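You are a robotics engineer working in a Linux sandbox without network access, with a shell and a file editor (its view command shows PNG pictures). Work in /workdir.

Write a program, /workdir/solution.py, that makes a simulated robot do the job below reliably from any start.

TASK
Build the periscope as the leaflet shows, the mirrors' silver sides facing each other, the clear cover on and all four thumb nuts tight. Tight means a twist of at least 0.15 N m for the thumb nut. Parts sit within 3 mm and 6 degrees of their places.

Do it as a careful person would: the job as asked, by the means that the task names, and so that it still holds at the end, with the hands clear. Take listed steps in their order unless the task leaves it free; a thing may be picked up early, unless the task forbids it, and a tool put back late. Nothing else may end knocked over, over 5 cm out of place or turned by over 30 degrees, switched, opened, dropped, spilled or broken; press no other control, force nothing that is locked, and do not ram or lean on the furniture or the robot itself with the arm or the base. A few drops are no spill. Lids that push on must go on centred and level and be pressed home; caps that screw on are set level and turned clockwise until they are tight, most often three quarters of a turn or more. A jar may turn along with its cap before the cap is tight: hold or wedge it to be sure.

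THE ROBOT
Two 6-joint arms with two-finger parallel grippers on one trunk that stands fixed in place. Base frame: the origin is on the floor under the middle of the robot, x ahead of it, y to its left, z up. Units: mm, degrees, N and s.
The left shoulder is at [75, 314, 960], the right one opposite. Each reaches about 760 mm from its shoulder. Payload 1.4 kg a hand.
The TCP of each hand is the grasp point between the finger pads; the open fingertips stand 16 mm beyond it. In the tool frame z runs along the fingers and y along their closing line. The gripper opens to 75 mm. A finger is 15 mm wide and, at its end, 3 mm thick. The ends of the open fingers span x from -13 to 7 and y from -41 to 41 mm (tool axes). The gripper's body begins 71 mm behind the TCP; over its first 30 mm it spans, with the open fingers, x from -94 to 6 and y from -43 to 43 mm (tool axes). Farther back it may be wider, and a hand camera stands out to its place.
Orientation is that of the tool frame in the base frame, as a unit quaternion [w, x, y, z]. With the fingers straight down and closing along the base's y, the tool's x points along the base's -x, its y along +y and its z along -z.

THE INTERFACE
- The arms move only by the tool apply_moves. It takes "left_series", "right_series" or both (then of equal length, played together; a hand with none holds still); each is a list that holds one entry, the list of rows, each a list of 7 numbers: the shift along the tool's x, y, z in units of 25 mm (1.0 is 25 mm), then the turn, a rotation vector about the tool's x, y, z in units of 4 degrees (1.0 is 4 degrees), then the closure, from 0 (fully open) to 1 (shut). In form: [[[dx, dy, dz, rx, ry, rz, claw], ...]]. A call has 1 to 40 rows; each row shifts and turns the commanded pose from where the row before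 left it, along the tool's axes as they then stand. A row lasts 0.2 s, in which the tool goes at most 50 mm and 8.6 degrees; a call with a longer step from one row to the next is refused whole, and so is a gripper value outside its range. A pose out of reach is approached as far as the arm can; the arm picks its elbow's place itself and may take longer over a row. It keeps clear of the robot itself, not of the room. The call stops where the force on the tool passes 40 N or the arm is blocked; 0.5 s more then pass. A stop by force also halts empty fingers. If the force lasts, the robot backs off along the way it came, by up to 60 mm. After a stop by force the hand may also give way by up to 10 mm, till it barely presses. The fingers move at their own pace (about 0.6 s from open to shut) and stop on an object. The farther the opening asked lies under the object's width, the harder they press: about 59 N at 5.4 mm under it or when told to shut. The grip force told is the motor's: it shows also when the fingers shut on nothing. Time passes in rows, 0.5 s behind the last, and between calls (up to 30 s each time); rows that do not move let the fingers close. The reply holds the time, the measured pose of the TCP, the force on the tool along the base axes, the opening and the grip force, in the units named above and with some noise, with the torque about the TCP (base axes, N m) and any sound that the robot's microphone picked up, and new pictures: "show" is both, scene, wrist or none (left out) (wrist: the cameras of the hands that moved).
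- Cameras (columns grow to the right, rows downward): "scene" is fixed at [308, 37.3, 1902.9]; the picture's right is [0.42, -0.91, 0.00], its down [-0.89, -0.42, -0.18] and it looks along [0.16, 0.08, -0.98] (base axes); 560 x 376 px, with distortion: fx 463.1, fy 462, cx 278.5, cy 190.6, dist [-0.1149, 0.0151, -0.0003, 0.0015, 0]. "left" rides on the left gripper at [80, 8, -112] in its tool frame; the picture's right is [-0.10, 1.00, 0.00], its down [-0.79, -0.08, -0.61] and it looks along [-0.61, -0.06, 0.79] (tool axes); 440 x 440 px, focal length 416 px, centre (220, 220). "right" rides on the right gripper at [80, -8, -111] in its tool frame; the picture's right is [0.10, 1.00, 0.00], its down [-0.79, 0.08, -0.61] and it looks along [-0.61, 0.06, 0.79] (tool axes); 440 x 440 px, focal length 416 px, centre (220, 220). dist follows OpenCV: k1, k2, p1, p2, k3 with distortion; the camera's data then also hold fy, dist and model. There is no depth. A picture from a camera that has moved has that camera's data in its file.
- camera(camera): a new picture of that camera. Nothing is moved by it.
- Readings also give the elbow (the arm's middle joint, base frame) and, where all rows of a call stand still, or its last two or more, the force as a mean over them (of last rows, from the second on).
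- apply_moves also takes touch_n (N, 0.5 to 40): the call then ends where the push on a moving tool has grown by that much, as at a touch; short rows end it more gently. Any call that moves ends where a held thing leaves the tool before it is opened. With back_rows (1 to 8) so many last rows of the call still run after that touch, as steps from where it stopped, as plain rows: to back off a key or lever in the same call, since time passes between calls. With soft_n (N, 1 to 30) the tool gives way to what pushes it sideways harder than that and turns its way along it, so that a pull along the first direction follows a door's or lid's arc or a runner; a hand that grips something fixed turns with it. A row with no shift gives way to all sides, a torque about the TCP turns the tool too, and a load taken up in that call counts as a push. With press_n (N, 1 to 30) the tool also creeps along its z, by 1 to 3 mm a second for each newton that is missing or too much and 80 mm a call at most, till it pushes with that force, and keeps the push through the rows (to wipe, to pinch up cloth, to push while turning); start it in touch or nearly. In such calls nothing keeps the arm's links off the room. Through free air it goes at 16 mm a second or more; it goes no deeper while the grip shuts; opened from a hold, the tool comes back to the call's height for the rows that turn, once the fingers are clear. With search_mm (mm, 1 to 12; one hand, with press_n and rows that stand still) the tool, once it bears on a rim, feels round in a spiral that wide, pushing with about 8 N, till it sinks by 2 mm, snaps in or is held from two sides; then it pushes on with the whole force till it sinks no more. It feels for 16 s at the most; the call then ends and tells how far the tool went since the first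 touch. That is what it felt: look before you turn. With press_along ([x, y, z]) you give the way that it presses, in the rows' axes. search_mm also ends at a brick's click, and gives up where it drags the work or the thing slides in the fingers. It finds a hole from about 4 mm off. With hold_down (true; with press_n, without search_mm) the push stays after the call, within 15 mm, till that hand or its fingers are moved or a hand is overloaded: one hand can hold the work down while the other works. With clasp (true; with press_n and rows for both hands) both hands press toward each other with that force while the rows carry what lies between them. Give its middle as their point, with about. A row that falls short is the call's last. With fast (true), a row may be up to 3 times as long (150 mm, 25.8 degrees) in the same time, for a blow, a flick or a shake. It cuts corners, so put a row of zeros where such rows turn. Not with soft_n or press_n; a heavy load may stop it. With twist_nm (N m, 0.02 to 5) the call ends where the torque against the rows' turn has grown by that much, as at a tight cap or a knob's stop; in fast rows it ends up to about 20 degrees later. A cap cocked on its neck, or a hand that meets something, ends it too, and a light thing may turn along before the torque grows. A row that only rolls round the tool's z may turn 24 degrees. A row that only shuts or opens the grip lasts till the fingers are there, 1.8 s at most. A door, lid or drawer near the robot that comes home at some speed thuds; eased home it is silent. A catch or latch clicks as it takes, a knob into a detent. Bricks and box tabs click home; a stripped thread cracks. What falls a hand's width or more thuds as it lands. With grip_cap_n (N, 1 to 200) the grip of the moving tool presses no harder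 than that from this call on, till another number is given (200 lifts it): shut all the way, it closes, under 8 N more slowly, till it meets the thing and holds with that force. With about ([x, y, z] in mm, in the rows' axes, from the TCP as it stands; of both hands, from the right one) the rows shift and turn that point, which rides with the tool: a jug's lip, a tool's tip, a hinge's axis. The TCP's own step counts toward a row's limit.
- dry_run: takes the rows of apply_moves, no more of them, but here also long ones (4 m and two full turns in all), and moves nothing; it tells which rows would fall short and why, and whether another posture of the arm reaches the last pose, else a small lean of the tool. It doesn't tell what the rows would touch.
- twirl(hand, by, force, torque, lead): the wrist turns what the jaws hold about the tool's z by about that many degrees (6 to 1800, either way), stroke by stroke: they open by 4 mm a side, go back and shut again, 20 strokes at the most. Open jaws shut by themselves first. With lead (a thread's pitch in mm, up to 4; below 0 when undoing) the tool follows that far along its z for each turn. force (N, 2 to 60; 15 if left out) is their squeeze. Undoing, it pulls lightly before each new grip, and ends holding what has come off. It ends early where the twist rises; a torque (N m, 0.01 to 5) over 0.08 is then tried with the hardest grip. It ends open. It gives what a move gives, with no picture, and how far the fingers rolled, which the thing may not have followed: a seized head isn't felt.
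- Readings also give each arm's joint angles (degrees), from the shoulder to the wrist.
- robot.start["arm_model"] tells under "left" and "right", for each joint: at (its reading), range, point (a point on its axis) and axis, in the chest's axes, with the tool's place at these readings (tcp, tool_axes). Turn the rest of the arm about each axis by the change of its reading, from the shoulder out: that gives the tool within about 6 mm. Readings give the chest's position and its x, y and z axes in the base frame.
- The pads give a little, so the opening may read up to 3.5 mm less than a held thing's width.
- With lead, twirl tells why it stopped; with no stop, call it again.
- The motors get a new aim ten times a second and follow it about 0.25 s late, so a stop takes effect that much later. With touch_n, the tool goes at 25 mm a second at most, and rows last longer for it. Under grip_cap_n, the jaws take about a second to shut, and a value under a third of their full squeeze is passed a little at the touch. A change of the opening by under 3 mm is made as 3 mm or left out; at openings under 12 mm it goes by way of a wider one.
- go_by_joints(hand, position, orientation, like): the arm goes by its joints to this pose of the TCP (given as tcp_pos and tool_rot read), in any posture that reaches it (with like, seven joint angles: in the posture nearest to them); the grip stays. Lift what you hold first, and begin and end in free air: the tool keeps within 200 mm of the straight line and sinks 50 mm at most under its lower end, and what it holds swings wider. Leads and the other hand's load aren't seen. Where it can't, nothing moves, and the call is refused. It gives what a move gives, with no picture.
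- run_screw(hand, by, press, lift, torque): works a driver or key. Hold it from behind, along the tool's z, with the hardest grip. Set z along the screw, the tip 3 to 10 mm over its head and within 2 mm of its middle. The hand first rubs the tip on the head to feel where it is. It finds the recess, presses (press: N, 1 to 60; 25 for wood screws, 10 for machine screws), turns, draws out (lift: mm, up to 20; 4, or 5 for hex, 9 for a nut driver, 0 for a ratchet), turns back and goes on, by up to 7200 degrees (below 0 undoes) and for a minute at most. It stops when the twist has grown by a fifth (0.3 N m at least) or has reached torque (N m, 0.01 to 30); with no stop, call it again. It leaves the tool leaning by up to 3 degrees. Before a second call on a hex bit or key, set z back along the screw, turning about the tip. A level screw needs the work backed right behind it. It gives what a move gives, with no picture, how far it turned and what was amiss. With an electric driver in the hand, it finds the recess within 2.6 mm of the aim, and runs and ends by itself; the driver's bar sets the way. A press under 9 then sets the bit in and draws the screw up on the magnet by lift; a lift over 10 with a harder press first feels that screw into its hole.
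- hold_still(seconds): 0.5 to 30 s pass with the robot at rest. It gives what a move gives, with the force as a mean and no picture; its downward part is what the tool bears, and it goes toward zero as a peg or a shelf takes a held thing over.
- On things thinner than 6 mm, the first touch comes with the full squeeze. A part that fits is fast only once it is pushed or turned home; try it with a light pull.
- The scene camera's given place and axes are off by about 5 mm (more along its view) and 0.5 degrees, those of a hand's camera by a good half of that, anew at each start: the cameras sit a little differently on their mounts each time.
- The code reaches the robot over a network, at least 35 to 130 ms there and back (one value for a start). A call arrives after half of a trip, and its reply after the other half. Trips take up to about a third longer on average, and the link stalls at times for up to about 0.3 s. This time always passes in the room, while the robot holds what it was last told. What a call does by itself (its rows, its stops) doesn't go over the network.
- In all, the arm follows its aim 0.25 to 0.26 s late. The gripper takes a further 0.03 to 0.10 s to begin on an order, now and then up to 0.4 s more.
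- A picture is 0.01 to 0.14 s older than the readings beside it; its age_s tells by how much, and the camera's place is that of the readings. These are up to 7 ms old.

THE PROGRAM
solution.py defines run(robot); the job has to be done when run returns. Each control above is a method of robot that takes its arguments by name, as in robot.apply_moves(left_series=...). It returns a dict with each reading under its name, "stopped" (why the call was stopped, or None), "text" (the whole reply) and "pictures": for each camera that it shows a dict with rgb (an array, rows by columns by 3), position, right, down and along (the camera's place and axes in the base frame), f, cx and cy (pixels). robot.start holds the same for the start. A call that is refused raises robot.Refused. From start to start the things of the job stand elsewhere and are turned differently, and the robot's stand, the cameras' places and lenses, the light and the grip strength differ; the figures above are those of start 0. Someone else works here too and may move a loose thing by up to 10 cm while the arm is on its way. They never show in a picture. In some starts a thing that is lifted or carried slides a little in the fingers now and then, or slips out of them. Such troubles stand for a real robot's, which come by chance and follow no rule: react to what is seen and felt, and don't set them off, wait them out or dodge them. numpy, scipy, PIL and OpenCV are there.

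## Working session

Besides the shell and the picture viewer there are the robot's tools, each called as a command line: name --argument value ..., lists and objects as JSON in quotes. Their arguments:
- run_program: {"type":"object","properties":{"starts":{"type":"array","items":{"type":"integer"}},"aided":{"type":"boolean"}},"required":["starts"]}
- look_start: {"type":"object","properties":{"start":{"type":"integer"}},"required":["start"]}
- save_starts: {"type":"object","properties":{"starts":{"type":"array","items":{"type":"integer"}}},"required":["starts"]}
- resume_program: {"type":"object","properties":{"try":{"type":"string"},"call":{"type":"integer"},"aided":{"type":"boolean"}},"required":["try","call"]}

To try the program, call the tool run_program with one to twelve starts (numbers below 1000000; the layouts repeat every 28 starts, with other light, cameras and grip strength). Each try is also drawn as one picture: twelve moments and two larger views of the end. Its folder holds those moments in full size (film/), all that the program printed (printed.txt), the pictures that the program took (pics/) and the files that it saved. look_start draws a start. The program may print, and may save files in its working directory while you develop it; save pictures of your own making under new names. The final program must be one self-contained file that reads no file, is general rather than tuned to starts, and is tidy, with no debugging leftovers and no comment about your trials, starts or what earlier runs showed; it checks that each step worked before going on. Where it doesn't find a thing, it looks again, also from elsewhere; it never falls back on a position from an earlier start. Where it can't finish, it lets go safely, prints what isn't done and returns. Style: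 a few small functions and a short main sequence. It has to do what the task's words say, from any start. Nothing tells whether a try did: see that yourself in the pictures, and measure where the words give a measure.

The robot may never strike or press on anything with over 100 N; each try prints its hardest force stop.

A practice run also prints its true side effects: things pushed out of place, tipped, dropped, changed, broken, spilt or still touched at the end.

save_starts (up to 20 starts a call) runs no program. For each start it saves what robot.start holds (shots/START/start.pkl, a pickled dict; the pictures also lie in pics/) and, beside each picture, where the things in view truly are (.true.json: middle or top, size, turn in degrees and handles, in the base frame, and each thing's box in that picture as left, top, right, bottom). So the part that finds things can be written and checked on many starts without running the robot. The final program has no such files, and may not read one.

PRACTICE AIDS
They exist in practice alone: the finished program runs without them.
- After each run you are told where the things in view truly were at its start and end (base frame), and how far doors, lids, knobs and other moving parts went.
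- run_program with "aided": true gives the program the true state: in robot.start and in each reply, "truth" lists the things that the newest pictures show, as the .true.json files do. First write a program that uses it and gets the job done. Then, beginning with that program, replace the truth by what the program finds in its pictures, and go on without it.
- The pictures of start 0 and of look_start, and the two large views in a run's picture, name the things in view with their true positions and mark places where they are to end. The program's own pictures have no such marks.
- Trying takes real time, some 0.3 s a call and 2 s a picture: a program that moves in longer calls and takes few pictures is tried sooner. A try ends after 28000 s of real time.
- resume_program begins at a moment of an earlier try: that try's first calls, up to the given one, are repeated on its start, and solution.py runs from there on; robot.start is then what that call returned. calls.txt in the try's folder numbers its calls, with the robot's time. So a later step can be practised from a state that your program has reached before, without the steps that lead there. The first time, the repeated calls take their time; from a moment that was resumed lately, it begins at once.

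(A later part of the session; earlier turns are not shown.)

```bash
cd /workdir; cat src/d_move.py src/e_parts.py src/g_main.py
```

```text
# ---------------------------------------------------------------- looking around

# Where the hands look from: x, y, azimuth.  The right hand's are mirrored.
LOOKOUTS = [(300, 300, 0), (330, 130, -20), (330, 260, -55), (330, 350, 25), (400, 340, 15),
            (280, 150, -55), (330, 40, -40), (250, 340, 45), (230, 250, -10)]


def rest(arm):
    """Takes an arm out of the other's way."""
    T = shift(210, 1.15 * arm.root[1], 990) @ facing(0)
    if norm(gap(arm.pose, T)[:3]) > 40:
        arm.travel(T)


def choose(bench, arm):
    rest(bench.left if arm is bench.right else bench.right)
    return arm


def sweep(bench, arm):
    """Yields views of one half of the table."""
    side = np.sign(choose(bench, arm).root[1])
    for x, y, azimuth in LOOKOUTS:
        arm.travel(arm.above(shift(x, side * y, 990) @ facing(side * azimuth), 0))
        yield arm.look()


def calibrate(bench, arm):
    """Measures the camera's colour cast and its place on the hand."""
    for view in sweep(bench, arm):
        if bench.find_mount(view):
            arm.balance = view.balance()
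            return
    raise Failed(f"the {arm.side} camera does not show the fingers clearly")


def find_tray(bench, arm, tray, held=None):
    """Finds a tray anew: from around where it was, then from everywhere; returns the view."""
    around = (arm.look_at(tray.pose[:3, 3], 360, aside) for aside in (0, 40, -40))
    for view in chain(around if tray.seen is not None else (), sweep(bench, arm)):
        if bench.measure(view, tray, held):
            return view
    raise Failed(f"the {tray.name} is not to be seen")


def survey(bench):
    left, right, board, rack = bench.left, bench.right, bench.board, bench.rack
    calibrate(bench, left)
    find_tray(bench, left, rack)
    for aside in (30, -30):
        view = left.look_at(rack.pose[:3, 3], 330, aside)
        if bench.measure(view, rack):
            for k in np.flatnonzero([slot[0] == "mirror" for slot in SLOTS]):
                bench.mirror_turned[k] = red_side(view, rack.pose @ rack.seat(k)) > 0
    if not bench.mirror_turned:
        raise Failed("the mirrors are not to be seen")
    calibrate(bench, right)
    with suppress(Failed):
        find_tray(bench, right, board)
    for arm in (left, right):
        find_tray(bench, choose(bench, arm), board)
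        for aside in (40, -40):
            bench.measure(arm.look_at(board.pose[:3, 3], 310, aside), board)
    look_for_mat(bench)
    look_for_cover(bench)


def look_for_mat(bench):
    views = []
    for view in sweep(bench, bench.right):
        views.append(view)
        if len(views) >= 4 and bench.find_mat(views):
            return
    raise Failed("the cover's board is not to be seen")


def look_for_cover(bench):
    arm, middle = choose(bench, bench.right), bench.mat.pose[:3, 3]
    if bench.cover is not None:
        view = arm.look_at(bench.cover[:3, 3], 300)
        cover, share = locate([view], cover_edges, bench.cover, [5, 5, 3, 2, 2, 2], (14, 9, 6))
        if share > 0.65:
            bench.cover = cover
            return
    for x, y in ((0, 40), (-90, 90), (70, 90), (-80, -60), (70, -60), (-40, 200)):
        cover = find_cover(arm.look_at(middle + [x, y, 0], 320))
        if cover is not None:
            bench.cover = cover
            return
    raise Failed("the cover is not to be seen")


def approach(bench, arm, tray, T, heights, held=None):
    """Comes down over a pose T in a tray's frame; returns the views, one from each height."""
    for _ in range(3):
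        if arm.room(tray.pose @ T) < 0:
            break
        arm.travel(arm.above(tray.pose @ T, heights[0]))
        views = []
        for k, height in enumerate(heights):
            before = tray.pose @ T
            if k:
                way = np.linspace(heights[k - 1], height, 4)[1:]
                arm.move(*[arm.above(tray.seen @ T, h) for h in way])
            views.append(arm.look())
            if not bench.measure(views[-1], tray, held, anywhere=False) or norm(
                    gap(before, tray.pose @ T)[:3]) > 12:
                leave(arm, max(heights[0], 100) - height)
                find_tray(bench, arm, tray, held)
                break
        else:
            return views
    raise Failed(f"the {tray.name} is not where the arm can work on it")


def leave(arm, height):
    """Rises from where the hand is."""
    start = arm.pose
    arm.move(*[arm.above(start, h) for h in np.linspace(0, height, 6)[1:]])


# ---------------------------------------------------------------- sliding the board and the rack

def part_hold(flip, lean):
    """The tool's pose in the frame of a wall, pane or mirror that it holds by the top."""
    return turn(z=flip) @ shift(-4, 0, HEIGHT / 2 - 20 + TIP) @ facing(0, lean)


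def cover_hold(flip, lean):
    return turn(z=flip) @ shift(-4, 0, 2 * PLATE[2] + 6 + TIP) @ facing(0, lean)


def handholds(tray):
    """Ways to take hold of a tray: the tool's pose in its frame, the width held, the opening."""
    ways = list(product((0, 10, 20), (0, 180)))
    if tray.covered:
        return [(COVER_SEAT @ cover_hold(flip, lean), 2 * HANDLE[1], 45) for lean, flip in ways]
    if any(tray.filled):
        return [(tray.seat(k) @ part_hold(flip, lean), THICK, 30) for lean, flip in ways
                for k in np.flatnonzero(tray.filled)]
    rim = list(product((0, 10, 20), (0, 180), (-10, -35, 12)))
    rim += [(lean, flip, x) for lean in (0, 10, 20, 30) for flip, x in ((0, -55), (180, 55))]
    return [(turn(z=side) @ shift(x, 51.75, -7) @ facing(flip, lean) @ shift(z=-TIP), 16.5, 21.5)
            for lean, flip, x in rim for side in (0, 180)]


def route(bench, tray, suits):
    """The shortest free way, as a list of places, to a place whose pose suits; or None."""
    blocks = [other.block for other in (bench.board, bench.rack, bench.mat) if other is not tray]
    if tray is bench.board:
        blocks.append((shift(-35) @ level(bench.home, TRAY_TOP), bench.rack.half + [35, 0, 0], 0))
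    if not bench.board.covered:
        blocks.append((raised(bench.cover, 30), PLATE, 0))
    steps = [np.arange(-20, 21) * 10, np.arange(-20, 21) * 10, np.arange(-32, 33) * 6]
    places = np.stack(np.meshgrid(*steps, indexing="ij"), -1) + tray.place
    outline = np.pad(ring(tray.half, 20), ((0, 0), (0, 1)))
    clear = np.array([clearance(apply(level(slab, TABLE), outline), blocks) for slab in places])
    start = (20, 20, 32)
    on_table = (places[..., 0] > min(bench.front, tray.place[0]) - 1) & (
        places[..., 0] < max(bench.home[0], tray.place[0]) + 1)
    free = on_table & (clear > min(12, clear[start] - 2))
    front = np.zeros_like(free)
    front[start] = True
    wave = np.where(front, 0, -1)
    while front.any():
        cells = np.argwhere(front & (clear > 12))
        good = cells[suits(level(places[tuple(cells.T)], tray.top))] if len(cells) else []
        if len(good):
            way = [good[norm(good - start, axis=1).argmin()]]
            for count in range(wave.max() - 1, -1, -1):
                near = np.argwhere(wave == count)
                near = near[abs(near - way[-1]).max(1) == 1]
                straight = start + (way[-1] - start) * count / (count + 1)
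                way.append(near[norm(near - straight, axis=1).argmin()])
            return places[tuple(np.array(way[::-1]).T)]
        front = binary_dilation(front, np.ones((3, 3, 3))) & free & (wave < 0)
        wave[front] = wave.max() + 1
    return None


def drag(bench, tray, places):
    """Slides a tray along as much of a way as one grip allows."""
    poses, options = level(places, tray.top), []
    for arm, (T, width, opening) in product((bench.left, bench.right), handholds(tray)):
        room = np.minimum.accumulate(arm.room(poses @ T, raised(poses @ T, 20)))
        count = int((room > 3).sum())
        options.append(((count, min(room[count - 1], 10)), arm, T, width, opening))
    (count, _), arm, T, width, opening = max(options, key=lambda option: option[0])
    if count < 2:
        raise Failed(f"the {tray.name} is out of reach")
    choose(bench, arm).claw = 0.0
    approach(bench, arm, tray, T, (115, 40))
    start = tray.place.copy()
    if norm(start - places[0]) > 15:
        return leave(arm, 75)
    grasp(arm, tray.seen @ T, width, opening)
    play = 5 * (width == THICK) * unit(gap(poses[0], poses[count - 1])[:3])
    arm.haul(shift(*play) @ poses[1:count] @ inv(poses[0]) @ arm.pose)
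    end = arm.pose @ inv(T)
    tray.place[:] = *end[:2, 3], start[2] + wrap(bearing(end[:, 0]) - start[2])
    bench.loosen(tray, 6)
    release(arm, opening, 115)
    arm.claw = 0.0
    find_tray(bench, arm, tray)
    if tray is bench.rack:
        bench.pulled += tray.place - start


def bring(bench, tray, *wishes):
    """Slides a tray until wish(its pose, degrees to spare) holds, for the first one that can."""
    for wish in wishes:
        for _ in range(6):
            if wish(tray.pose[None], 2.5)[0]:
                return
            way = route(bench, tray, lambda poses: wish(poses, 6))
            if way is None:
                break
            drag(bench, tray, way)
    raise Failed(f"the {tray.name} could not be brought into reach")


def grasp(arm, T, width, opening):
    """Comes in along the fingers to T and grips a thing of this width."""
    def reach(goal):
        arm.settle(goal, 0.6, 3)
        miss = twist(inv(goal) @ arm.pose)
        return norm(miss[:2]) < 3.5 and miss[2] > -4.5

    arm.claw = 1 - opening / 75
    arm.move(T @ shift(z=-27), still=3)
    there = all(reach(goal) or reach(goal) for goal in (T @ shift(z=-12), T))
    if not (there and width - 3.5 < arm.grip(0) < width + 1.5):
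        release(arm, opening, 100)
        raise Failed("the grip missed")


def lift(arm, height):
    arm.origin = arm.pose
    arm.move(arm.above(arm.origin, 12), step=8)
    leave(arm, height - 12)


def release(arm, opening, height):
    arm.origin = None
    arm.relax()
    arm.grip(opening)
    leave(arm, height)


# ---------------------------------------------------------------- walls, panes and mirrors

def part_ways(bench, groove):
    """Ways to fill a groove: the slot, and the tool's poses in the rack's and the board's frame."""
    kind, rack = GROOVES[groove][0], bench.rack
    ways = []
    for lean, slot, flip, half_turn in product((0, 10, 20), np.flatnonzero(rack.filled), (0, 180),
                                               (False, True)):
        if SLOTS[slot][0] == kind and bench.mirror_turned.get(slot, half_turn) == half_turn:
            ways.append((slot, rack.seat(slot) @ part_hold(flip, lean),
                         bench.board.seat(groove) @ part_hold(flip + 180 * half_turn, lean)))
    return ways


def slot_room(arm, rack_poses, T):
    return arm.room(rack_poses @ T, raised(rack_poses @ T, 20))


def groove_room(arm, board_poses, T):
    return arm.room(*[raised(board_poses @ T @ turn(y=pitch), height)
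                      for pitch, height in product((5, -5), (0, 55))])


def can_fill(bench, grooves, poses, spare):
    """At which of these poses of the board the left arm can fill some grooves."""
    good = np.ones(len(poses), bool)
    for groove in grooves:
        ways = part_ways(bench, groove)
        near = [way for way in ways if slot_room(bench.left, bench.rack.pose, way[1]) > 4]
        good &= np.max([groove_room(bench.left, poses, T) for _, _, T in near or ways], 0) > spare
    return good


def near_home(bench, poses, within):
    """At which of these poses the rack is near where it was found, and turned as it was."""
    return (norm(poses[:, :2, 3] - bench.home[:2], axis=1) < within) & (
        abs(wrap(bearing(poses[:, :2, 0].T) - bench.home[2])) < 5 + within / 20)


def plan_part(bench, groove):
    """Brings the board and the rack into reach, and chooses a way to fill a groove."""
    arm, rack, board = bench.left, bench.rack, bench.board
    empty = np.flatnonzero(np.logical_not(board.filled))
    if not all(part_ways(bench, k) for k in empty):
        raise Failed("a part is missing from the rack")
    bring(bench, board,
          lambda *at: can_fill(bench, empty, *at) & can_cover(bench, *at),
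          lambda *at: can_fill(bench, empty, *at), lambda *at: can_fill(bench, [groove], *at))
    ways = [way for way in part_ways(bench, groove) if groove_room(arm, board.pose, way[2]) > 2]
    bring(bench, rack, lambda poses, spare: near_home(bench, poses, 130 - 5 * spare) & (
        np.max([slot_room(arm, poses, T) for _, T, _ in ways], 0) > spare))
    return max(ways, key=lambda way: min(
        slot_room(arm, rack.pose, way[1]), groove_room(arm, board.pose, way[2]), 6))


def draw_out(bench, tray, k, T):
    """Takes the part out of slot k."""
    arm = choose(bench, bench.left)
    arm.claw = 0.4
    approach(bench, arm, tray, T, (100, 35))
    grasp(arm, tray.seen @ T, THICK, 30)
    tray.filled[k] = False
    bench.loosen(tray, 1.5)
    lift(arm, 100)


def insert(bench, tray, k, T):
    """Sets the held part into slot k, where the tool will have about pose T: one corner goes in
    first, slides to the slot's end, and the rest is lowered after it."""
    arm, kind, seat = bench.left, tray.slots[k][0], tray.seat(k)
    toward = -seat[:3, 3] if kind == "pane" else T[:3, 0]
    lead = np.sign(toward @ seat[:3, 0] + 1e-6)
    corner, hold = shift(lead * LENGTH[kind] / 2, 0, -HEIGHT / 2), inv(seat) @ T

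    def tool(inset, aside, height, pitch):
        tilted = shift(-lead * inset, aside, height) @ turn(y=lead * pitch)
        return seat @ corner @ tilted @ inv(corner) @ hold

    def go(*points):
        """Returns where the leading corner then is: inset, aside and above the slot's floor."""
        arm.move(*[tray.seen @ tool(*point) for point in points], step=2.5)
        reached = inv(tray.seen @ seat @ corner) @ arm.pose @ inv(hold) @ corner
        say('  corner', np.array(points[-1]), twist(reached), arm.force)
        return reached[:3, 3] * [-lead, 1, 1]

    views = approach(bench, arm, tray, tool(4, 0, 0, 5), (100, 65, 22),
                     (inv(hold), part_half(kind) + 2))
    hold = in_hand(views, lambda eye: held_part_edges(kind, hold, eye), hold, masked=False)
    say('in hand', kind, twist(inv(T) @ seat @ hold))
    arm.settle(tray.seen @ tool(4, 0, 14, 5))
    bench.loosen(tray, 3)
    aside = 0.0
    for guess in (0, 0, 1.5, -1.5, 3, -3):
        _, reached, height = go((4, aside + guess, 13.5, 5), (4, aside + guess, 3.5, 5))
        if height < SUNK - 2:
            break
        aside += guess - reached
    for push in (6, 11, 16):
        if go((-push, aside, 6.5, 5))[0] < -0.8:
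            break
    go((-push, aside, 5, 0), (-push, aside, 1, 0), (-1, 0, 0, 0), (-1, 0, -3.5, 0))
    feet = apply(arm.pose @ inv(hold), corners(part_half(kind))[1::2])[:, 2]
    say('  feet', feet - (tray.seen @ seat @ corner)[2, 3])
    if feet.max() > (tray.seen @ seat @ corner)[2, 3] + SUNK / 2:
        arm.relax()
        leave(arm, 85)
        return False
    release(arm, 20, 95)
    tray.filled[k] = True
    return True


def stands_well(bench, groove, view):
    off, share = seating(view, bench.board, groove)
    say('seating', groove, off, share)
    return share > 0.5 and abs(off[2]) < 2.5 and norm(off[3:]) < 4


def set_part(bench, groove):
    """Fills a groove from the rack, or sets the part that is in it anew."""
    arm, board = bench.left, bench.board
    if board.filled[groove]:
        holds = [board.seat(groove) @ part_hold(*way) for way in product((0, 180), (0, 10, 20))]
        bring(bench, board, lambda poses, spare: np.max(
            [groove_room(arm, poses, T) for T in holds], 0) > spare)
        pick = put = max(holds, key=lambda T: min(groove_room(arm, board.pose, T), 6))
        tray, slot = board, groove
    else:
        tray, (slot, pick, put) = bench.rack, plan_part(bench, groove)
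    draw_out(bench, tray, slot, pick)
    try:
        if not any(insert(bench, board, groove, put) for _ in range(3)):
            raise Failed(f"the {GROOVES[groove][0]} does not go into its groove")
    except Failed:
        if arm.origin is not None:
            any(insert(bench, tray, slot, pick) for _ in range(3))
        raise
    arm.grip(75)
    view = arm.look()
    if not (bench.measure(view, board) and stands_well(bench, groove, view)):
        raise Failed(f"the {GROOVES[groove][0]} does not stand well")


def push_rack(bench, way):
    """Pushes the empty rack some way, with the backs of the shut fingers against its edge."""
    arm, rack, along = bench.left, bench.rack, unit(way)
    edge = 1 / max(abs(along @ rack.pose[:3, :2]) / rack.half[:2])
    point = rack.pose[:3, 3] - along * (edge + 5) - UP * rack.half[2] * 0.9
    tools = [pose(point) @ facing(bearing(along) + side) @ shift(z=-TIP) for side in (90, -90)]
    T = max(tools, key=lambda T: arm.room(T, shift(*way) @ T))
    start, before = shift(*-12 * along) @ T, rack.place.copy()
    if arm.room(start, shift(*way) @ T) < 0:
        raise Failed("the rack is out of reach")
    arm.claw = 1.0
    arm.travel(arm.above(start, 115))
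    arm.move(raised(start, 15))
    arm.settle(start, 2, 2)
    arm.haul(arm.line(T, shift(*way) @ T, 8))
    rack.place[:2] += gap(T, arm.pose)[:2]
    bench.loosen(rack, 8)
    arm.relax()
    arm.move(shift(*-8 * along) @ arm.pose)
    leave(arm, 120)
    arm.claw = 0.0
    try:
        find_tray(bench, arm, rack)
    finally:
        bench.pulled += rack.place - before


def put_rack_back(bench):
    for _ in range(4):
        if norm(bench.pulled[:2]) < 38:
            return
        find_tray(bench, choose(bench, bench.left), bench.rack)
        push_rack(bench, np.r_[-bench.pulled[:2] + 8 * unit(bench.pulled[:2]), 0])
    raise Failed("the rack does not go back")


# ---------------------------------------------------------------- the cover

def cover_ways(bench):
    """Ways to carry the cover: the tool's poses in the cover's and in the board's frame."""
    ways = [(cover_hold(flip, lean), COVER_SEAT @ cover_hold(other, lean))
            for lean, flip, other in product((0, 10, 20, 30), (0, 180), (0, 180))]
    return [way for way in ways if bench.right.room(raised(bench.cover @ way[0], 15)) > 3] or ways


def can_cover(bench, poses, spare):
    """At which of these poses of the board the right arm can put the cover on."""
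    rooms = [bench.right.room(raised(poses @ T, 25)) for _, T in cover_ways(bench)]
    return np.max(rooms, 0) > spare


def lift_cover(bench, pick):
    """Takes the cover by its handle."""
    arm = choose(bench, bench.right)
    arm.travel(arm.above(bench.cover @ pick, 110))
    for height in (80, 30):
        arm.move(arm.above(bench.cover @ pick, height))
        cover, share = locate([arm.look()], cover_edges, bench.cover, [3, 3, 2, 1, 1, 1.5])
        if share < 0.5:
            leave(arm, 110 - height)
            raise Failed("the cover was not where it had been")
        bench.cover = cover
    grasp(arm, cover @ pick, 2 * HANDLE[1], 50)
    lift(arm, 130)


def lower_cover(bench, T):
    """Lowers the cover from the studs' tips until the tool has pose T.  Where it is held up, the
    hand stirs it in growing circles."""
    arm, goal, height = bench.right, bench.board.seen @ T, STUD_TOP - COVER_SEAT[2, 3]
    arm.settle(raised(goal, height + 3))
    bench.loosen(bench.board, 3)
    angles = np.radians(range(0, 361, 30))
    circle = np.c_[np.cos(angles), np.sin(angles), np.zeros((13, 3)), 0.4 * np.sin(2 * angles)]
    for radius in (0, 0, 3, 4, 6, 6, 8, 10):
        aim = raised(goal, max(height - 4, -1))
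        stir = [nudged(aim, radius * v) for v in circle] if radius else [aim]
        arm.move(*stir, raised(aim, -4), step=3)
        height = gap(goal, arm.pose)[2]
        say('  thread', radius, gap(goal, arm.pose), arm.force, arm.reply['right_wrist_torque'])
        if height < 2:
            return True
    arm.relax()
    leave(arm, 60)
    return False


def fit_cover(bench):
    arm, board = bench.right, bench.board
    look_for_cover(bench)
    bring(bench, board, lambda *at: can_cover(bench, *at))
    pick, put = max(cover_ways(bench),
                    key=lambda way: min(arm.room(raised(board.pose @ way[1], 25)), 6))
    lift_cover(bench, pick)
    hold = inv(COVER_SEAT) @ put
    for _ in range(3):
        views = approach(bench, arm, board, put, (90, 55, 28),
                         (inv(hold) @ HANDLE_PLACE, HANDLE + 2))
        seen = in_hand(views, cover_edges, hold)
        say('in hand cover', twist(inv(hold) @ seen))
        if lower_cover(bench, COVER_SEAT @ seen):
            break
    else:
        raise Failed("the cover does not go over the studs")
    release(arm, 50, 80)
    arm.grip(75)
    view, board.covered = arm.look(), True
    if not bench.measure(view, board):
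        view = find_tray(bench, arm, board)
    bench.cover, share = locate([view], cover_edges, board.seen @ COVER_SEAT, [2, 2, 4, 2, 2, 1])
    off = gap(board.seen @ COVER_SEAT, bench.cover)
    say('cover seat', off, share)
    if share > 0.5 and (off[2] > 3 or norm(off[3:5]) > 2):
        board.covered = False
        raise Failed("the cover does not lie flat")


# ---------------------------------------------------------------- the job

def clear_hand(arm):
    """Puts back what a hand carries, opens it and lifts it away from the work."""
    arm.command = arm.reading
    if arm.origin is not None:
        leave(arm, max(arm.origin[2, 3] + 130 - arm.pose[2, 3], 1))
        arm.travel(arm.above(arm.origin, 130))
        arm.move(*[arm.above(arm.origin, height) for height in (90, 50, 15, 0)], step=10)
        arm.origin = None
    if arm.pose[2, 3] < 900:
        arm.grip(min(arm.opening + 14, 75))
        leave(arm, 910 - arm.pose[2, 3])
    arm.grip(75)


def attempt(bench, step, *details):
    """Does a step, starting it anew a few times if need be; tells whether it worked."""
    for _ in range(5):
        try:
            step(bench, *details)
            return True
        except (Failed, ValueError, bench.robot.Refused) as trouble:
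            print(f"{step.__name__}: {trouble}")
            say('FAILED', step.__name__, details, trouble)
        for arm in (bench.left, bench.right):
            with suppress(Failed, bench.robot.Refused):
                clear_hand(arm)
    return False


def job():
    """The steps in the leaflet's order: what each is to bring about, its function and details."""
    parts = [(f"the {GROOVES[k][0]} in groove {k + 1}", set_part, k) for k in range(len(GROOVES))]
    return [("finding the things", survey), *parts, ("the rack in its place", put_rack_back),
            ("the cover", fit_cover),
            *[(f"thumb nut {k + 1}", fit_nut) for k in range(len(STUDS))],
            *[("tightening the thumb nuts", tighten_nut)] * 2 * len(STUDS)]


def run(robot):
    bench, steps = Bench(robot), job()
    while steps and attempt(bench, *steps[0][1:]):
        say('DONE', steps[0][0])
        del steps[0]
        keep(bench, steps)
    for arm in (bench.left, bench.right):
        with suppress(Failed, robot.Refused):
            rest(arm)
    undone = "; ".join(dict.fromkeys(step[0] for step in steps))
    print(f"Not done: {undone}." if steps else "The periscope is built.")
```

```bash
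cd /workdir; cat src/c_things.py src/f_nuts.py
```

```text
# ---------------------------------------------------------------- the cover and the nuts

PLATE, HANDLE, ROUND = np.array([131, 60, 3.0]), np.array([40, 11, 13.0]), 4.0
COVER_SEAT, HANDLE_PLACE = shift(z=HEIGHT - SUNK), shift(z=2 * PLATE[2] + HANDLE[2])
# A nut's frame lies in the middle of its body, z toward its flat side.  Radius, bottom and top:
NUT_BODY, NUT_COLLAR = (12.8, -6.5, 6.5), (7.5, -11.5, -6.5)
NUT_HOLE, NUT_BOX = 3.3, np.full(3, 14)


def locate(views, model, T, spread, reaches=(10, 6)):
    """Refines the pose of a thing whose edges are model(eye); also tells the share that agrees."""
    v, spread, shares = np.zeros(6), np.diag(np.square(spread)), []
    for view in views:
        before, mean = inv(view.camera) @ T, v
        for stage in (reaches, (4, 3, 2)):
            edges = model(inv(before @ untwist(v))[:3, 3])
            v, after, agree, seen = fit(view, edges, lambda v: before @ untwist(v), mean, spread,
                                        stage, v)
        spread = after + np.diag(np.repeat([1.0, 0.3], 3) ** 2)
        shares.append(agree / max(seen, 0.5 * len(edges.rows), 1))
    return T @ untwist(v), np.mean(shares)


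def slid(view, model, T):
    """A pose shifted on its level to where the picture shows the thing's outline."""
    seen = inv(view.camera) @ T
    pixel = view.pixels(seen, np.zeros(3)) + model(inv(seen)[:3, 3]).best_shift(view, seen, 26)
    return pose(view.ground(pixel, T[2, 3]), T[:3, :3])


def in_hand(views, model, hold, masked=True):
    """The tool's pose in the frame of the thing it holds, which may have slid away from hold."""
    def frame(v):
        return inv(hold @ untwist(v) @ views[0].arm.mount)

    def estimate(view):
        image, fits = view.clear if masked else view.rgb, []
        for z, pitch in product((0, -4, -8), (0, -5, 5)):
            v = fit(view, edges, frame, np.zeros(6), spread, (12, 6, 3, 2), [0, 0, z, 0, pitch, 0],
                    image)[0]
            at, normal = edges.drawn(view, frame(v))
            contrast = np.average(edges.contrast(image, at[:, None], normal)[:, 0],
                                  weights=1 / edges.rows[:, 10])
            fits.append((contrast - 0.005 * v @ inv(spread) @ v, v))
        say('   estimate', *max(fits, key=lambda f: f[0]))
        show(view, edges, frame(max(fits, key=lambda f: f[0])[1]), 'hand')
        return max(fits, key=lambda f: f[0])[1]

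    edges = model(inv(frame(np.zeros(6)))[:3, 3])
    spread = np.diag(np.square([3, 0.3, 4, 0.3, 2.5, 0.3]))
    return hold @ untwist(np.median([estimate(view) for view in views], axis=0))


def held_part_edges(kind, hold, eye):
    """The outline of a part, as far as it stands clear of the fingers that hold it."""
    edges = Edges()
    edges.add_box(np.eye(4), part_half(kind), eye, kind, rounded=1.5, floor=True, spacing=1)
    ends = abs(edges.rows[:, 4]) > 0.9
    edges.rows[~ends, 10] = 3
    edges.rows = edges.rows[ends | (apply(inv(hold), edges.rows[:, :3])[:, 0] > 12)]
    return edges


def red_side(view, T):
    """Whether the mirror at pose T has its red back toward its own +y (1) or -y (-1)."""
    side = np.sign(apply(inv(T), view.camera[:3, 3])[1])
    face = [(x, side * THICK / 2, z) for x, z in product(range(-24, 25, 6), range(0, 22, 4))]
    red = np.nanmean(sample(likeness(view, "mirror"), view.pixels(inv(view.camera) @ T, face)))
    return side if red > 0.5 else -side


def seating(view, tray, k):
    """How the part in slot k stands off its seat, and how well the picture shows it."""
    kind, seat = tray.slots[k][0], tray.seat(k)

    def model(eye):
        edges = Edges()
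        edges.add_box(shift(z=SUNK / 2), part_half(kind) - UP * SUNK / 2, eye, kind, rounded=1.0,
                      spacing=2)
        for T, half in tray.solids():
            edges.hide(inv(seat) @ T, half + 1.0, eye)
        return edges

    T, share = locate([view], model, tray.seen @ seat, [0.5, 0.4, 4, 2, 3, 0.3], (14, 9, 6))
    return twist(inv(tray.seen @ seat) @ T), share


def cover_edges(eye):
    """The cover's frame lies in the middle of its plate's underside."""
    edges = Edges()
    edges.add_box(shift(z=PLATE[2]), PLATE, eye, "steel", 1.5, floor=True, spacing=6)
    edges.hide(HANDLE_PLACE, HANDLE + 1, eye)
    edges.add_box(HANDLE_PLACE, HANDLE, eye, "wood", rounded=ROUND, floor=True, spacing=2.5)
    return edges


def find_cover(view):
    """The cover's pose, or None."""
    inside = np.concatenate([ring(HANDLE - inset, 4) for inset in (3, 7)])
    layers = [("handle", TABLE + 38, inside), ("not handle", TABLE + 38, ring(HANDLE + 24))]
    fits = [locate([view], cover_edges, shift(*place[:2], TABLE + 12) @ turn(z=place[2]),
                   [8, 8, 3, 3, 3, 4], (14, 9, 6))
            for place, _ in search([view], layers, HALF_TURN)]
    T, share = max(fits, key=lambda f: f[1])
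    return T if share > 0.6 else None


def nut_edges(eye):
    edges = Edges()
    for radius, low, high in (NUT_BODY, NUT_COLLAR):
        edges.add_circle(radius, low, "dark", bulge=-1)
        edges.add_circle(radius, high, "dark", bulge=1)
        for side in (1, -1) if norm(eye[:2]) > radius else ():
            out = turn(z=bearing(eye) + side * np.degrees(np.arccos(radius / norm(eye[:2]))))[:3, 0]
            edges.add(out * radius + UP * low, out * radius + UP * high, out, "dark", spacing=2)
    points, along, outward = edges.rows[:, :3], edges.rows[:, 3:6], edges.rows[:, 6:9]
    sight = unit(points - eye)
    aside = unit(np.cross(sight, along))
    aside *= np.sign((aside * outward).sum(1, keepdims=True))
    rays = (points + aside * 0.5)[:, None] + sight[:, None] * np.arange(-30, 30, 0.5)[:, None]
    for radius, low, high in (NUT_BODY, NUT_COLLAR):
        heights = rays[..., 2]
        inside = (norm(rays[..., :2], axis=2) < radius) & (heights > low) & (heights < high)
        edges.rows[inside.any(1), 10] = 0
    edges.rows = edges.rows[edges.rows[:, 10] > 0]
    if abs(unit(eye)[2]) > 0.3:
        edges.add_circle(NUT_HOLE, NUT_BODY[2] if eye[2] > 0 else NUT_COLLAR[1], "dark", count=20)
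    return edges


def dark_spots(view):
    """Pixels at the middles of dark grey patches that are as large as a nut and stand out."""
    red, _, blue = np.moveaxis(cv2.GaussianBlur(view.rgb, (0, 0), 1.0), -1, 0)
    around = cv2.morphologyEx(red.copy(), cv2.MORPH_CLOSE, np.ones((95, 95)))
    shade = red / around + 0 * view.clear[..., 0]
    circle, spots = np.array([turn(z=angle)[:2, 0] for angle in range(0, 360, 12)]), []
    for limit in (0.6, 0.48, 0.38, 0.3):
        dark = np.uint8((shade < limit) & (abs(red - blue) < 0.17 * around))
        depth = cv2.distanceTransform(np.pad(dark, 1), cv2.DIST_L2, 5)[1:-1, 1:-1]
        while depth.max() > 4:
            pixel = np.array(np.unravel_index(depth.argmax(), depth.shape)[::-1])
            radius = view.f * 13 / norm(view.ground(pixel, TABLE + 15) - view.camera[:3, 3])
            if 0.5 * radius < depth.max() < 1.25 * radius and all(
                    norm(pixel - other) > 1.3 * radius for other in spots):
                inside = np.nanmedian(sample(shade, pixel + 0.45 * radius * circle))
                outside = sample(shade, pixel + 1.7 * radius * circle)
                lighter, alike = (outside > 1.5 * inside).sum(), (outside < 1.5 * inside).sum()
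                if inside < 0.46 and lighter > max(2.5 * alike, 10):
                    spots.append(pixel)
            cv2.circle(depth, pixel, int(max(1.4 * radius, 1.5 * depth.max())), 0, -1)
    return spots


def rest_height(tilt):
    """How high the middle of a nut's body is when it touches the ground at some tilt."""
    across, along = np.sin(np.radians(tilt)), np.cos(np.radians(tilt))
    return max(radius * across - z * along
               for radius, *ends in (NUT_BODY, NUT_COLLAR) for z in ends)


def find_nut(views, pixel, grounds):
    """The pose of the nut that a pixel of the last view shows on one of some grounds, or None."""
    ways = [(0, 0, [5, 5, 2, 0.01, 0.01]), (180, 0, [5, 5, 2, 0.01, 0.01])]
    ways += [(tilt, heading, spread) for heading in range(0, 360, 30)
             for tilt, spread in ((90, [2, 5, 5, 15, 0.01]), (40, [4, 5, 4, 15, 10]))]
    fits = []
    for ground, (tilt, heading, spread) in product(grounds, ways):
        T = pose(views[-1].ground(pixel, ground + rest_height(tilt)))
        T = slid(views[-1], nut_edges, T @ turn(z=heading) @ turn(y=tilt))
        T, share = locate(views, nut_edges, T, [*spread, 0.01], (8, 6))
        fits.append((share - 0.05 * (tilt == 40), T))
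    share, T = max(fits, key=lambda f: f[0])
    return T if share > 0.6 else None


# ---------------------------------------------------------------- finding the loose nuts

def off_tray(tray, point):
    """How far a point lies outside a tray's outline; below zero inside."""
    return (abs(apply(inv(tray.pose), point)[:2]) - tray.half[:2]).max()


def spots_in(bench, view):
    """Points on the table where a view may show loose nuts, and their pixels."""
    spots = []
    for pixel in dark_spots(view):
        on_mat = off_tray(bench.mat, view.ground(pixel, TABLE + 16)) < 0
        point = view.ground(pixel, (bench.mat.top if on_mat else TABLE) + 10)
        aside = min(off_tray(bench.board, point), off_tray(bench.rack, point),
                    off_tray(bench.board, view.ground(pixel, TRAY_TOP + NUT_HOME)) - 8)
        if aside > 0 and point[0] > bench.front - 80 and norm(point - bench.right.root) < 760:
            spots.append((point, pixel))
    return spots


def look_for_nuts(bench, everywhere):
    """Lists the spots that may be nuts: sure ones first, of these the ones on the cover's board."""
    arm, mat = choose(bench, bench.right), bench.mat
    arm.claw = 0.0
    views = [arm.look_at(mat.pose[:3, 3] + [x, y, 0], 395, aside) for x, y, aside in (
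        (-80, -60, 0), (-40, -110, 0), (40, -175, 25), (120, -60, -30), (80, 20, 0))]
    if sum(bench.measure(view, mat, anywhere=False) for view in views) < 2:
        if not bench.find_mat(views):
            look_for_mat(bench)
    if everywhere:
        views += sweep(bench, arm)
    points = [point for view in views for point, _ in spots_in(bench, view)]
    groups = []
    while points:
        near = max(([p for p in points if norm(p - q) < 20] for q in points), key=len)
        points = [p for p in points if not any(p is q for q in near)]
        groups.append((np.median(near, axis=0), len(near)))
    groups.sort(key=lambda group: (group[1] < 2, off_tray(mat, group[0]) > 0, group[0][0]))
    bench.spots = [point for point, _ in groups]
    say('spots', [(*p[:2].round().tolist(), n) for p, n in groups])


def examine(bench, point):
    """The pose of the nut near a point, or None; also the other spots that are seen near it.
    The hand goes low only when a look from higher up has shown a nut."""
    arm = choose(bench, bench.right)
    arm.claw, views = 0.0, []
    for distance, aside, height in ((240, 40, 110), (185, 0, 62)):
        views.append(arm.look_at(point, distance, aside, TABLE + height))
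        bench.measure(views[-1], bench.mat, anywhere=False)
        spots = sorted(spots_in(bench, views[-1]), key=lambda spot: norm(spot[0] - point))
        if not spots or norm(spots[0][0] - point) > 35:
            return None, []
        point, pixel = spots[0]
        beyond = off_tray(bench.mat, point)
        grounds = [bench.mat.top] * int(beyond < 12) + [TABLE] * int(beyond > -12)
        nut = find_nut(views, pixel, grounds)
        if nut is None:
            break
    return nut, [other for other, _ in spots[1:]]


def next_nut(bench):
    for everywhere in (False, True):
        look_for_nuts(bench, everywhere)
        while bench.spots:
            nut, others = examine(bench, bench.spots.pop(0))
            if nut is not None:
                return nut, others
    raise Failed("no loose nut is to be seen")


# ---------------------------------------------------------------- picking a nut up

NUT_OPENING, LEANS = 40, np.arange(-38, 45, 2)


def obstacles(bench, others):
    """The periscope and the other nuts, as blocks."""
    return bench.obstacles() + [(raised(pose(point), 14), np.zeros(2), 16)
                                for point in others + bench.spots]


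def steps_left(tilt):
    """About how many more grips a nut needs that is let go at this tilt."""
    return np.interp(tilt, [0, 20, 21, 67, 68, 90, 108, 109, 159, 160, 180],
                     [1, 1.5, 9, 9, 2.5, 2, 2.5, 9, 9, 3.5, 3])


def nut_grips(nut):
    """Grips by the rim or the faces: the nut's frame, the tool's pose, the width, and the share
    of the nut's side that the pads cover."""
    rim = [(nut @ turn(z=angle), 1, 0.0, 2 * NUT_BODY[0]) for angle in range(0, 360, 10)]
    faces = [(nut, 2, -2.5, NUT_BODY[2] - NUT_COLLAR[1])]
    touched = {1: np.outer(np.linspace(-6, 6, 9), UP),
               2: np.pad(ring(np.array([4, 4]), 4), ((0, 0), (0, 1)))}
    ways = np.array([turn(y=-lean) @ shift(x, 0, depth - TIP)
                     for lean, x, depth in product(range(-36, 55, 4), (-2, 1, 4), (1, 3.5, 6))])
    for (frame, axis, middle, width), sign in [*product(rim, [1]), *product(faces, (1, -1))]:
        closing = sign * frame[:3, axis]
        if abs(closing[2]) < 0.45:
            down = unit(closing * closing[2] - UP)
            axes = np.c_[np.cross(closing, down), closing, down]
            tools = pose(apply(frame, UP * middle), axes) @ ways
            x, _, z = np.moveaxis(apply(inv(tools) @ frame, touched[axis]), -1, 0)
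            shares = ((z < TIP - 1) & (x < 4.8) & (x > 0.89 * (z - TIP) - 4.3)).mean(1)
            yield from ((frame, T, width, share) for T, share in zip(tools, shares) if share > 0.4)


def choose_grip(bench, nut, others):
    """The grip that takes a nut safely and furthest toward standing flat side up.

    Returns the nut's frame, the tool's pose in it, the width, and the lean at which to set it
    down: None if it is fit for a stud as it is."""
    frames, tools, widths, shares = map(np.array, zip(*nut_grips(nut)))
    known = max(apply(bench.mat.pose, corners(bench.mat.half))[:, 0].max() + 10, nut[0, 3] + 30)
    blocks = obstacles(bench, others) + [
        bench.mat.block, (shift(z=TABLE), np.full(2, 2000), 0),
        (shift(known + 500, 0, TABLE + 90), np.array([500, 2000]), 0)]
    room = bench.right.room(tools, raised(tools, 10))
    clear = np.full(len(tools), -9.0)
    clear[room > 0] = clearance(apply(tools[room > 0], hand_outline(NUT_OPENING)), blocks)
    holds = inv(frames) @ tools
    ups = holds[:, 2, :3] @ np.array([facing(0, lean)[2, :3] for lean in LEANS]).T
    steps = steps_left(np.degrees(np.arccos(np.clip(ups, -1, 1))))
    ready = (nut[2, 2] > 0.999) & (abs(tools[:, 2, 1]) < 0.05) & (tools[:, 2, 0] < 0.1)
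    cost = np.where(ready, abs(tools[:, 2, 0]), steps.min(1))
    merit = (np.minimum(room, 4) + 5 * np.minimum(room - 1, 0) + np.minimum(clear, 3)
             + 4 * np.minimum(clear - 1.5, 0) + 4 * shares - 3 * abs(tools[:, 2, 1]) - 3 * cost)
    k = merit.argmax()
    say('grip', 'tilt %.0f' % np.degrees(np.arccos(min(nut[2, 2], 1))), nut[:3, 3], 'az %.0f lean %.0f side %.0f' % (bearing(-tools[k, :, 0]), -np.degrees(np.arcsin(tools[k, 2, 0])), np.degrees(np.arcsin(tools[k, 2, 1]))), 'room %.1f clear %.1f share %.2f cost %.2f w %.0f' % (room[k], clear[k], shares[k], cost[k], widths[k]), None if ready[k] else LEANS[steps[k].argmin()])
    if room[k] < 0 or clear[k] < -3:
        raise Failed("a nut lies where the hand cannot take it")
    return frames[k], holds[k], widths[k], None if ready[k] else LEANS[steps[k].argmin()]


def take_nut(bench, nut, hold, width):
    arm = bench.right
    arm.travel(arm.above(nut @ hold @ shift(z=-30), 25))
    arm.move(nut @ hold @ shift(z=-30))
    view = arm.look()
    bench.measure(view, bench.mat, anywhere=False)
    seen, share = locate([view], nut_edges, slid(view, nut_edges, nut), [3, 3, 3, 2, 2, 0.01])
    say('nut again', gap(nut, seen), share)
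    if share < 0.5:
        leave(arm, 60)
        raise Failed("the nut was not where it had been")
    middle = view.ground(view.pixels(inv(view.camera), seen[:3, 3]), (nut + seen)[2, 3] / 2)
    grasp(arm, pose(middle, nut[:3, :3]) @ hold, width, NUT_OPENING)
    lift(arm, 75)


def work_place(bench, others):
    """An upright pose on the cover's board where the hand has room to lean both ways."""
    places = np.array([pose(apply(bench.mat.pose, [x, y, 0])) @ turn(z=azimuth) for x, y, azimuth
                       in product(range(-90, 91, 30), range(-60, 61, 30), range(-120, 121, 15))])
    tools = [raised(places, 12) @ facing(0, lean) @ shift(z=4 - TIP)
             for lean in (LEANS[0], 0, LEANS[-1])]
    blocks = obstacles(bench, others)
    clear = np.min([clearance(apply(T, hand_outline(NUT_OPENING)), blocks) for T in tools], axis=0)
    room = bench.right.room(*tools, *[raised(T, 40) for T in tools])
    merit = np.minimum(np.minimum(room, clear / 2), 8) - places[:, 0, 3] / 200
    k = merit.argmax()
    say('work place', places[k, :3, 3], bearing(places[k, :, 0]), room[k], clear[k])
    return places[k]


def set_down(bench, hold, lean, others):
    """Sets the held nut on the cover's board with the hand at some lean; returns where."""
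    arm, place = bench.right, work_place(bench, others)
    tool = place @ facing(0, lean)
    nut = tool @ inv(hold)
    point = place[:3, 3] + UP * rest_height(np.degrees(np.arccos(np.clip(nut[2, 2], -1, 1))))
    tool = shift(*(point - nut[:3, 3])) @ tool
    arm.travel(arm.above(tool, 60))
    arm.settle(raised(tool, 5), 0.8, 2)
    arm.move(raised(tool, -1), step=3)
    say('set down', gap(tool, arm.pose), arm.force)
    arm.origin = None
    arm.grip(NUT_OPENING)
    arm.move(tool @ shift(z=-25), arm.above(tool @ shift(z=-25), 40))
    return point


def fetch_nut(bench):
    """Takes a nut, turning it flat side up first; returns the tool's pose in its frame."""
    nut, others = next_nut(bench)
    for _ in range(7):
        frame, hold, width, lean = choose_grip(bench, nut, others)
        take_nut(bench, frame, hold, width)
        if lean is None:
            return hold
        nut, others = examine(bench, set_down(bench, hold, lean, others))
        if nut is None:
            break
    raise Failed("the nut could not be turned flat side up")


# ---------------------------------------------------------------- screwing the nuts on

# A stroke turns a nut between two swings of the hand; so many leave it just above the cover.
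SWINGS, RUN_DOWN = np.linspace(70, -70, 43), 12
# Heights of a nut above the board: just set on, and bearing on the cover.
NUT_LOOSE, NUT_HOME = 71.0, 65.5
# Where a nut is dabbed on its stud: how far off its middle, and which way from the closing line.
DABS = [(5, 0), (0, 0), *product([1.7], (270, 90, 210, 30, 330, 150)),
        *product([3.2], range(0, 360, 45))]
# The wrist's torque: the most that a free nut shows, and what one shows that bears over 0.15 N m.
FREE_TWIST, TIGHT_TWIST = 0.13, 0.21


def over_stud(arm, board_poses, stud, swing):
    """The hand's pose for turning a nut, swung from the arm's own direction."""
    point = apply(board_poses @ shift(*stud), [UP * (NUT_HOME + 12)])[..., 0, :]
    azimuth = bearing(np.moveaxis(point - arm.root, -1, 0)) + swing
    places = np.stack([point[..., 0], point[..., 1], azimuth], -1)
    return level(places, point[..., 2]) @ facing(0) @ shift(x=1.5)


def board_ahead(board, tools):
    """How squarely the camera faces the board from these poses, up to what is enough to see it."""
    return np.minimum((unit(tools[:, :3, 3] - board.pose[:3, 3]) * tools[:, :3, 0]).sum(1), 0.4)


def stud_room(bench, arm, board_poses, stud):
    """The degrees that an arm has to spare at a stud; none where it juts out over the table."""
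    tools = [over_stud(arm, board_poses, stud, swing) for swing in SWINGS[::21]]
    inside = tools[0][..., 0, 3] - bench.front + 85
    return np.minimum(arm.room(*raised(np.array(tools), 12)), inside / 4)


def reach_stud(bench, studs, arms):
    """One of these arms and a stud that it can work on; the board is moved if there is none."""
    def rooms(poses, studs=studs, arms=arms):
        return np.sort([np.max([stud_room(bench, arm, poses, stud) for arm in arms], axis=0)
                        for stud in studs], axis=0)

    def two(poses, spare):
        return rooms(poses)[-2:][0] > spare

    def all_four(poses, spare):
        return two(poses, spare) & (rooms(poses, STUDS, (bench.left, bench.right))[0] > spare)

    if rooms(bench.board.pose)[-1] < 2.5:
        bring(bench, bench.board, all_four, two, lambda poses, spare: rooms(poses)[-1] > spare)
    return max(product(arms, studs),
               key=lambda way: stud_room(bench, way[0], bench.board.pose, way[1]))


def lower_nut(bench, seat, hold):
    """Dabs the held nut on a stud, first with its collar to feel the tip, then ever wider around
    the middle.  The nut is on when it sinks well below the tip."""
    arm, board, heights = bench.right, bench.board, []
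    for radius, angle in DABS:
        nut = board.seen @ seat @ shift(*turn(z=bearing(hold[:, 1]) + angle)[:3, 0] * radius)
        arm.settle(raised(nut, 9) @ hold)
        wiggle = [raised(nut, -3.5) @ turn(z=roll) @ hold for roll in (0, 6, -6, 6, -6, 0)]
        arm.move(*wiggle, step=3)
        bench.loosen(board, 2)
        say('  dab', radius, angle, gap(nut @ hold, arm.pose), arm.reading[2, 3], arm.force)
        if heights and arm.reading[2, 3] < np.median(heights) - 2:
            return True
        heights.append(arm.reading[2, 3])
        arm.move(raised(nut, 12) @ hold, step=5)
        if not bench.measure(arm.look(), board, (inv(hold), NUT_BOX), anywhere=False):
            break
    leave(arm, 50)
    return False


def start_nut(bench, stud):
    """Fetches a nut and sets it on a stud."""
    arm, board = bench.right, bench.board
    hold = fetch_nut(bench)
    for _ in range(3):
        seats = np.array([shift(*stud, NUT_LOOSE) @ turn(z=angle) for angle in range(0, 360, 15)])
        tools = board.pose @ seats @ hold
        clear = clearance(apply(tools, hand_outline(NUT_OPENING)), [
            (board.pose @ COVER_SEAT @ raised(HANDLE_PLACE, HANDLE[2]), HANDLE, 0)])
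        room = np.minimum(arm.room(tools, raised(tools, 15)), clear)
        seat = seats[(np.minimum(room, 6) + 2 * board_ahead(board, tools) + room / 100).argmax()]
        views = approach(bench, arm, board, seat @ hold, (60, 35, 16), (inv(hold), NUT_BOX))
        seen = in_hand(views, nut_edges, hold)
        say('in hand nut', twist(inv(hold) @ seen))
        if lower_nut(bench, seat, seen):
            release(arm, NUT_OPENING, 40)
            board.nuts[stud] = 0
            return
    raise Failed("the nut does not go onto its stud")


def nut_height(bench, view, stud):
    """How high the nut on a stud stands above the board."""
    board = bench.board
    seat = board.seen @ shift(*stud, (NUT_LOOSE + NUT_HOME) / 2)
    nut, share = locate([view], nut_edges, seat, [0.4, 0.4, 4, 1, 1, 0.01], (14, 9, 6))
    say('nut height', (inv(bench.board.seen) @ nut)[:3, 3], share, nut[:2,3], bench.board.place)
    if share < 0.35:
        if not board.nuts[stud]:
            del board.nuts[stud]
        raise Failed("the nut is not on its stud")
    return (inv(board.seen) @ nut)[2, 3]


def watch_nut(bench, arm, stud):
    """Brings a hand around the nut on a stud.  Yields the nut's height and the way of a stroke,
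    after a new look each time."""
    def strokes(board_pose):
        return np.array([over_stud(arm, board_pose, stud, swing) for swing in SWINGS])

    board, way = bench.board, None
    choose(bench, arm).claw = 1 - NUT_OPENING / 75
    lookout = board_ahead(board, strokes(board.pose)).argmax()
    *_, view = approach(bench, arm, board, inv(board.pose) @ strokes(board.pose)[lookout], (45, 15))
    for _ in range(12):
        fresh = strokes(board.seen)
        if norm(gap(arm.pose, fresh[lookout])[:2]) > 12 or arm.room(*fresh) < 0:
            break
        height = nut_height(bench, view, stud)
        if way is None or norm(gap(way[0], fresh[0])[:2]) > 3.5:
            way = fresh
            swing(arm, way, 0)
            arm.settle(way[0])
        yield height, way
        bench.loosen(board, 3)
        swing(arm, way, lookout)
        view = arm.look()
        if not bench.measure(view, board):
            break
    raise Failed("the nut does not go down, or the board has moved")


def swing(arm, way, to):
    """Turns the hand along a stroke's way, to one of its poses."""
    at = np.argmin([norm(gap(T, arm.pose)[3:]) for T in way])
    if at != to:
        arm.move(*way[np.linspace(at, to, (abs(to - at) + 3) // 2).round().astype(int)[1:]])


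@contextmanager
def nut_held(arm, way):
    """Grips a nut at the start of a stroke, so lightly that the pads slip before anything else
    gives.  Yields the stroke's way, which presses a little on the nut."""
    swing(arm, way, 0)
    if not 2 * NUT_BODY[0] - 3.5 < arm.grip(0, 25) < 2 * NUT_BODY[0] + 1.5:
        raise Failed("the grip missed the nut")
    yield raised(way, -2.5)
    arm.grip(36)


def fit_nut(bench):
    """Sets a nut on and runs it down to just above the cover.  Tightened before the others are
    on, it would lever the cover up."""
    arm, strokes = bench.right, bench.board.nuts
    loose = [stud for stud in strokes if strokes[stud] < RUN_DOWN]
    _, stud = reach_stud(bench, loose or [stud for stud in STUDS if stud not in strokes], [arm])
    if not loose:
        start_nut(bench, stud)
    for _, way in watch_nut(bench, arm, stud):
        for _ in range(4):
            with nut_held(arm, way) as pressed:
                arm.move(*pressed[::2])
                say('stroke', arm.torque)
                strokes[stud] = RUN_DOWN if arm.torque > TIGHT_TWIST else strokes[stud] + 1
            if strokes[stud] == RUN_DOWN:
                return leave(arm, 60)


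def wind(arm, way):
    """One stroke, in short steps where the nut resists.  Returns the highest torques' mean if it
    kept resisting, or else None."""
    k, step, torques = 0, 1, []
    with nut_held(arm, way) as pressed:
        while k < len(way) - 1 and excess(torques) < 0.25:
            arm.move(*pressed[k + 1:k + 1 + step][::-2][::-1])
            k, step = k + step, 6 if arm.torque < FREE_TWIST else 1
            torques.append(arm.torque)
            say('wind', k, arm.torque)
    return np.mean(sorted(torques)[-3:]) if excess(torques) >= 0.25 else None


def excess(torques):
    return sum(max(torque - TIGHT_TWIST, 0) for torque in torques)


def tighten_nut(bench):
    """Each nut is tightened twice, as its neighbour's tightening may ease it."""
    times = bench.tightened
    due = [(x, y) for x, y in STUDS if times[x, y] <= min(times[x, -y], 1)]
    arm, stud = reach_stud(bench, due, (bench.left, bench.right))
    for height, way in watch_nut(bench, arm, stud):
        torque = wind(arm, way)
        if torque and height < NUT_LOOSE - 1.5:
            break
    print(f"nut {STUDS.index(stud) + 1}: {torque:.2f} N m at the wrist")
    times[stud] += 1
    bench.loosen(bench.board, 8)
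    leave(arm, 60)
```

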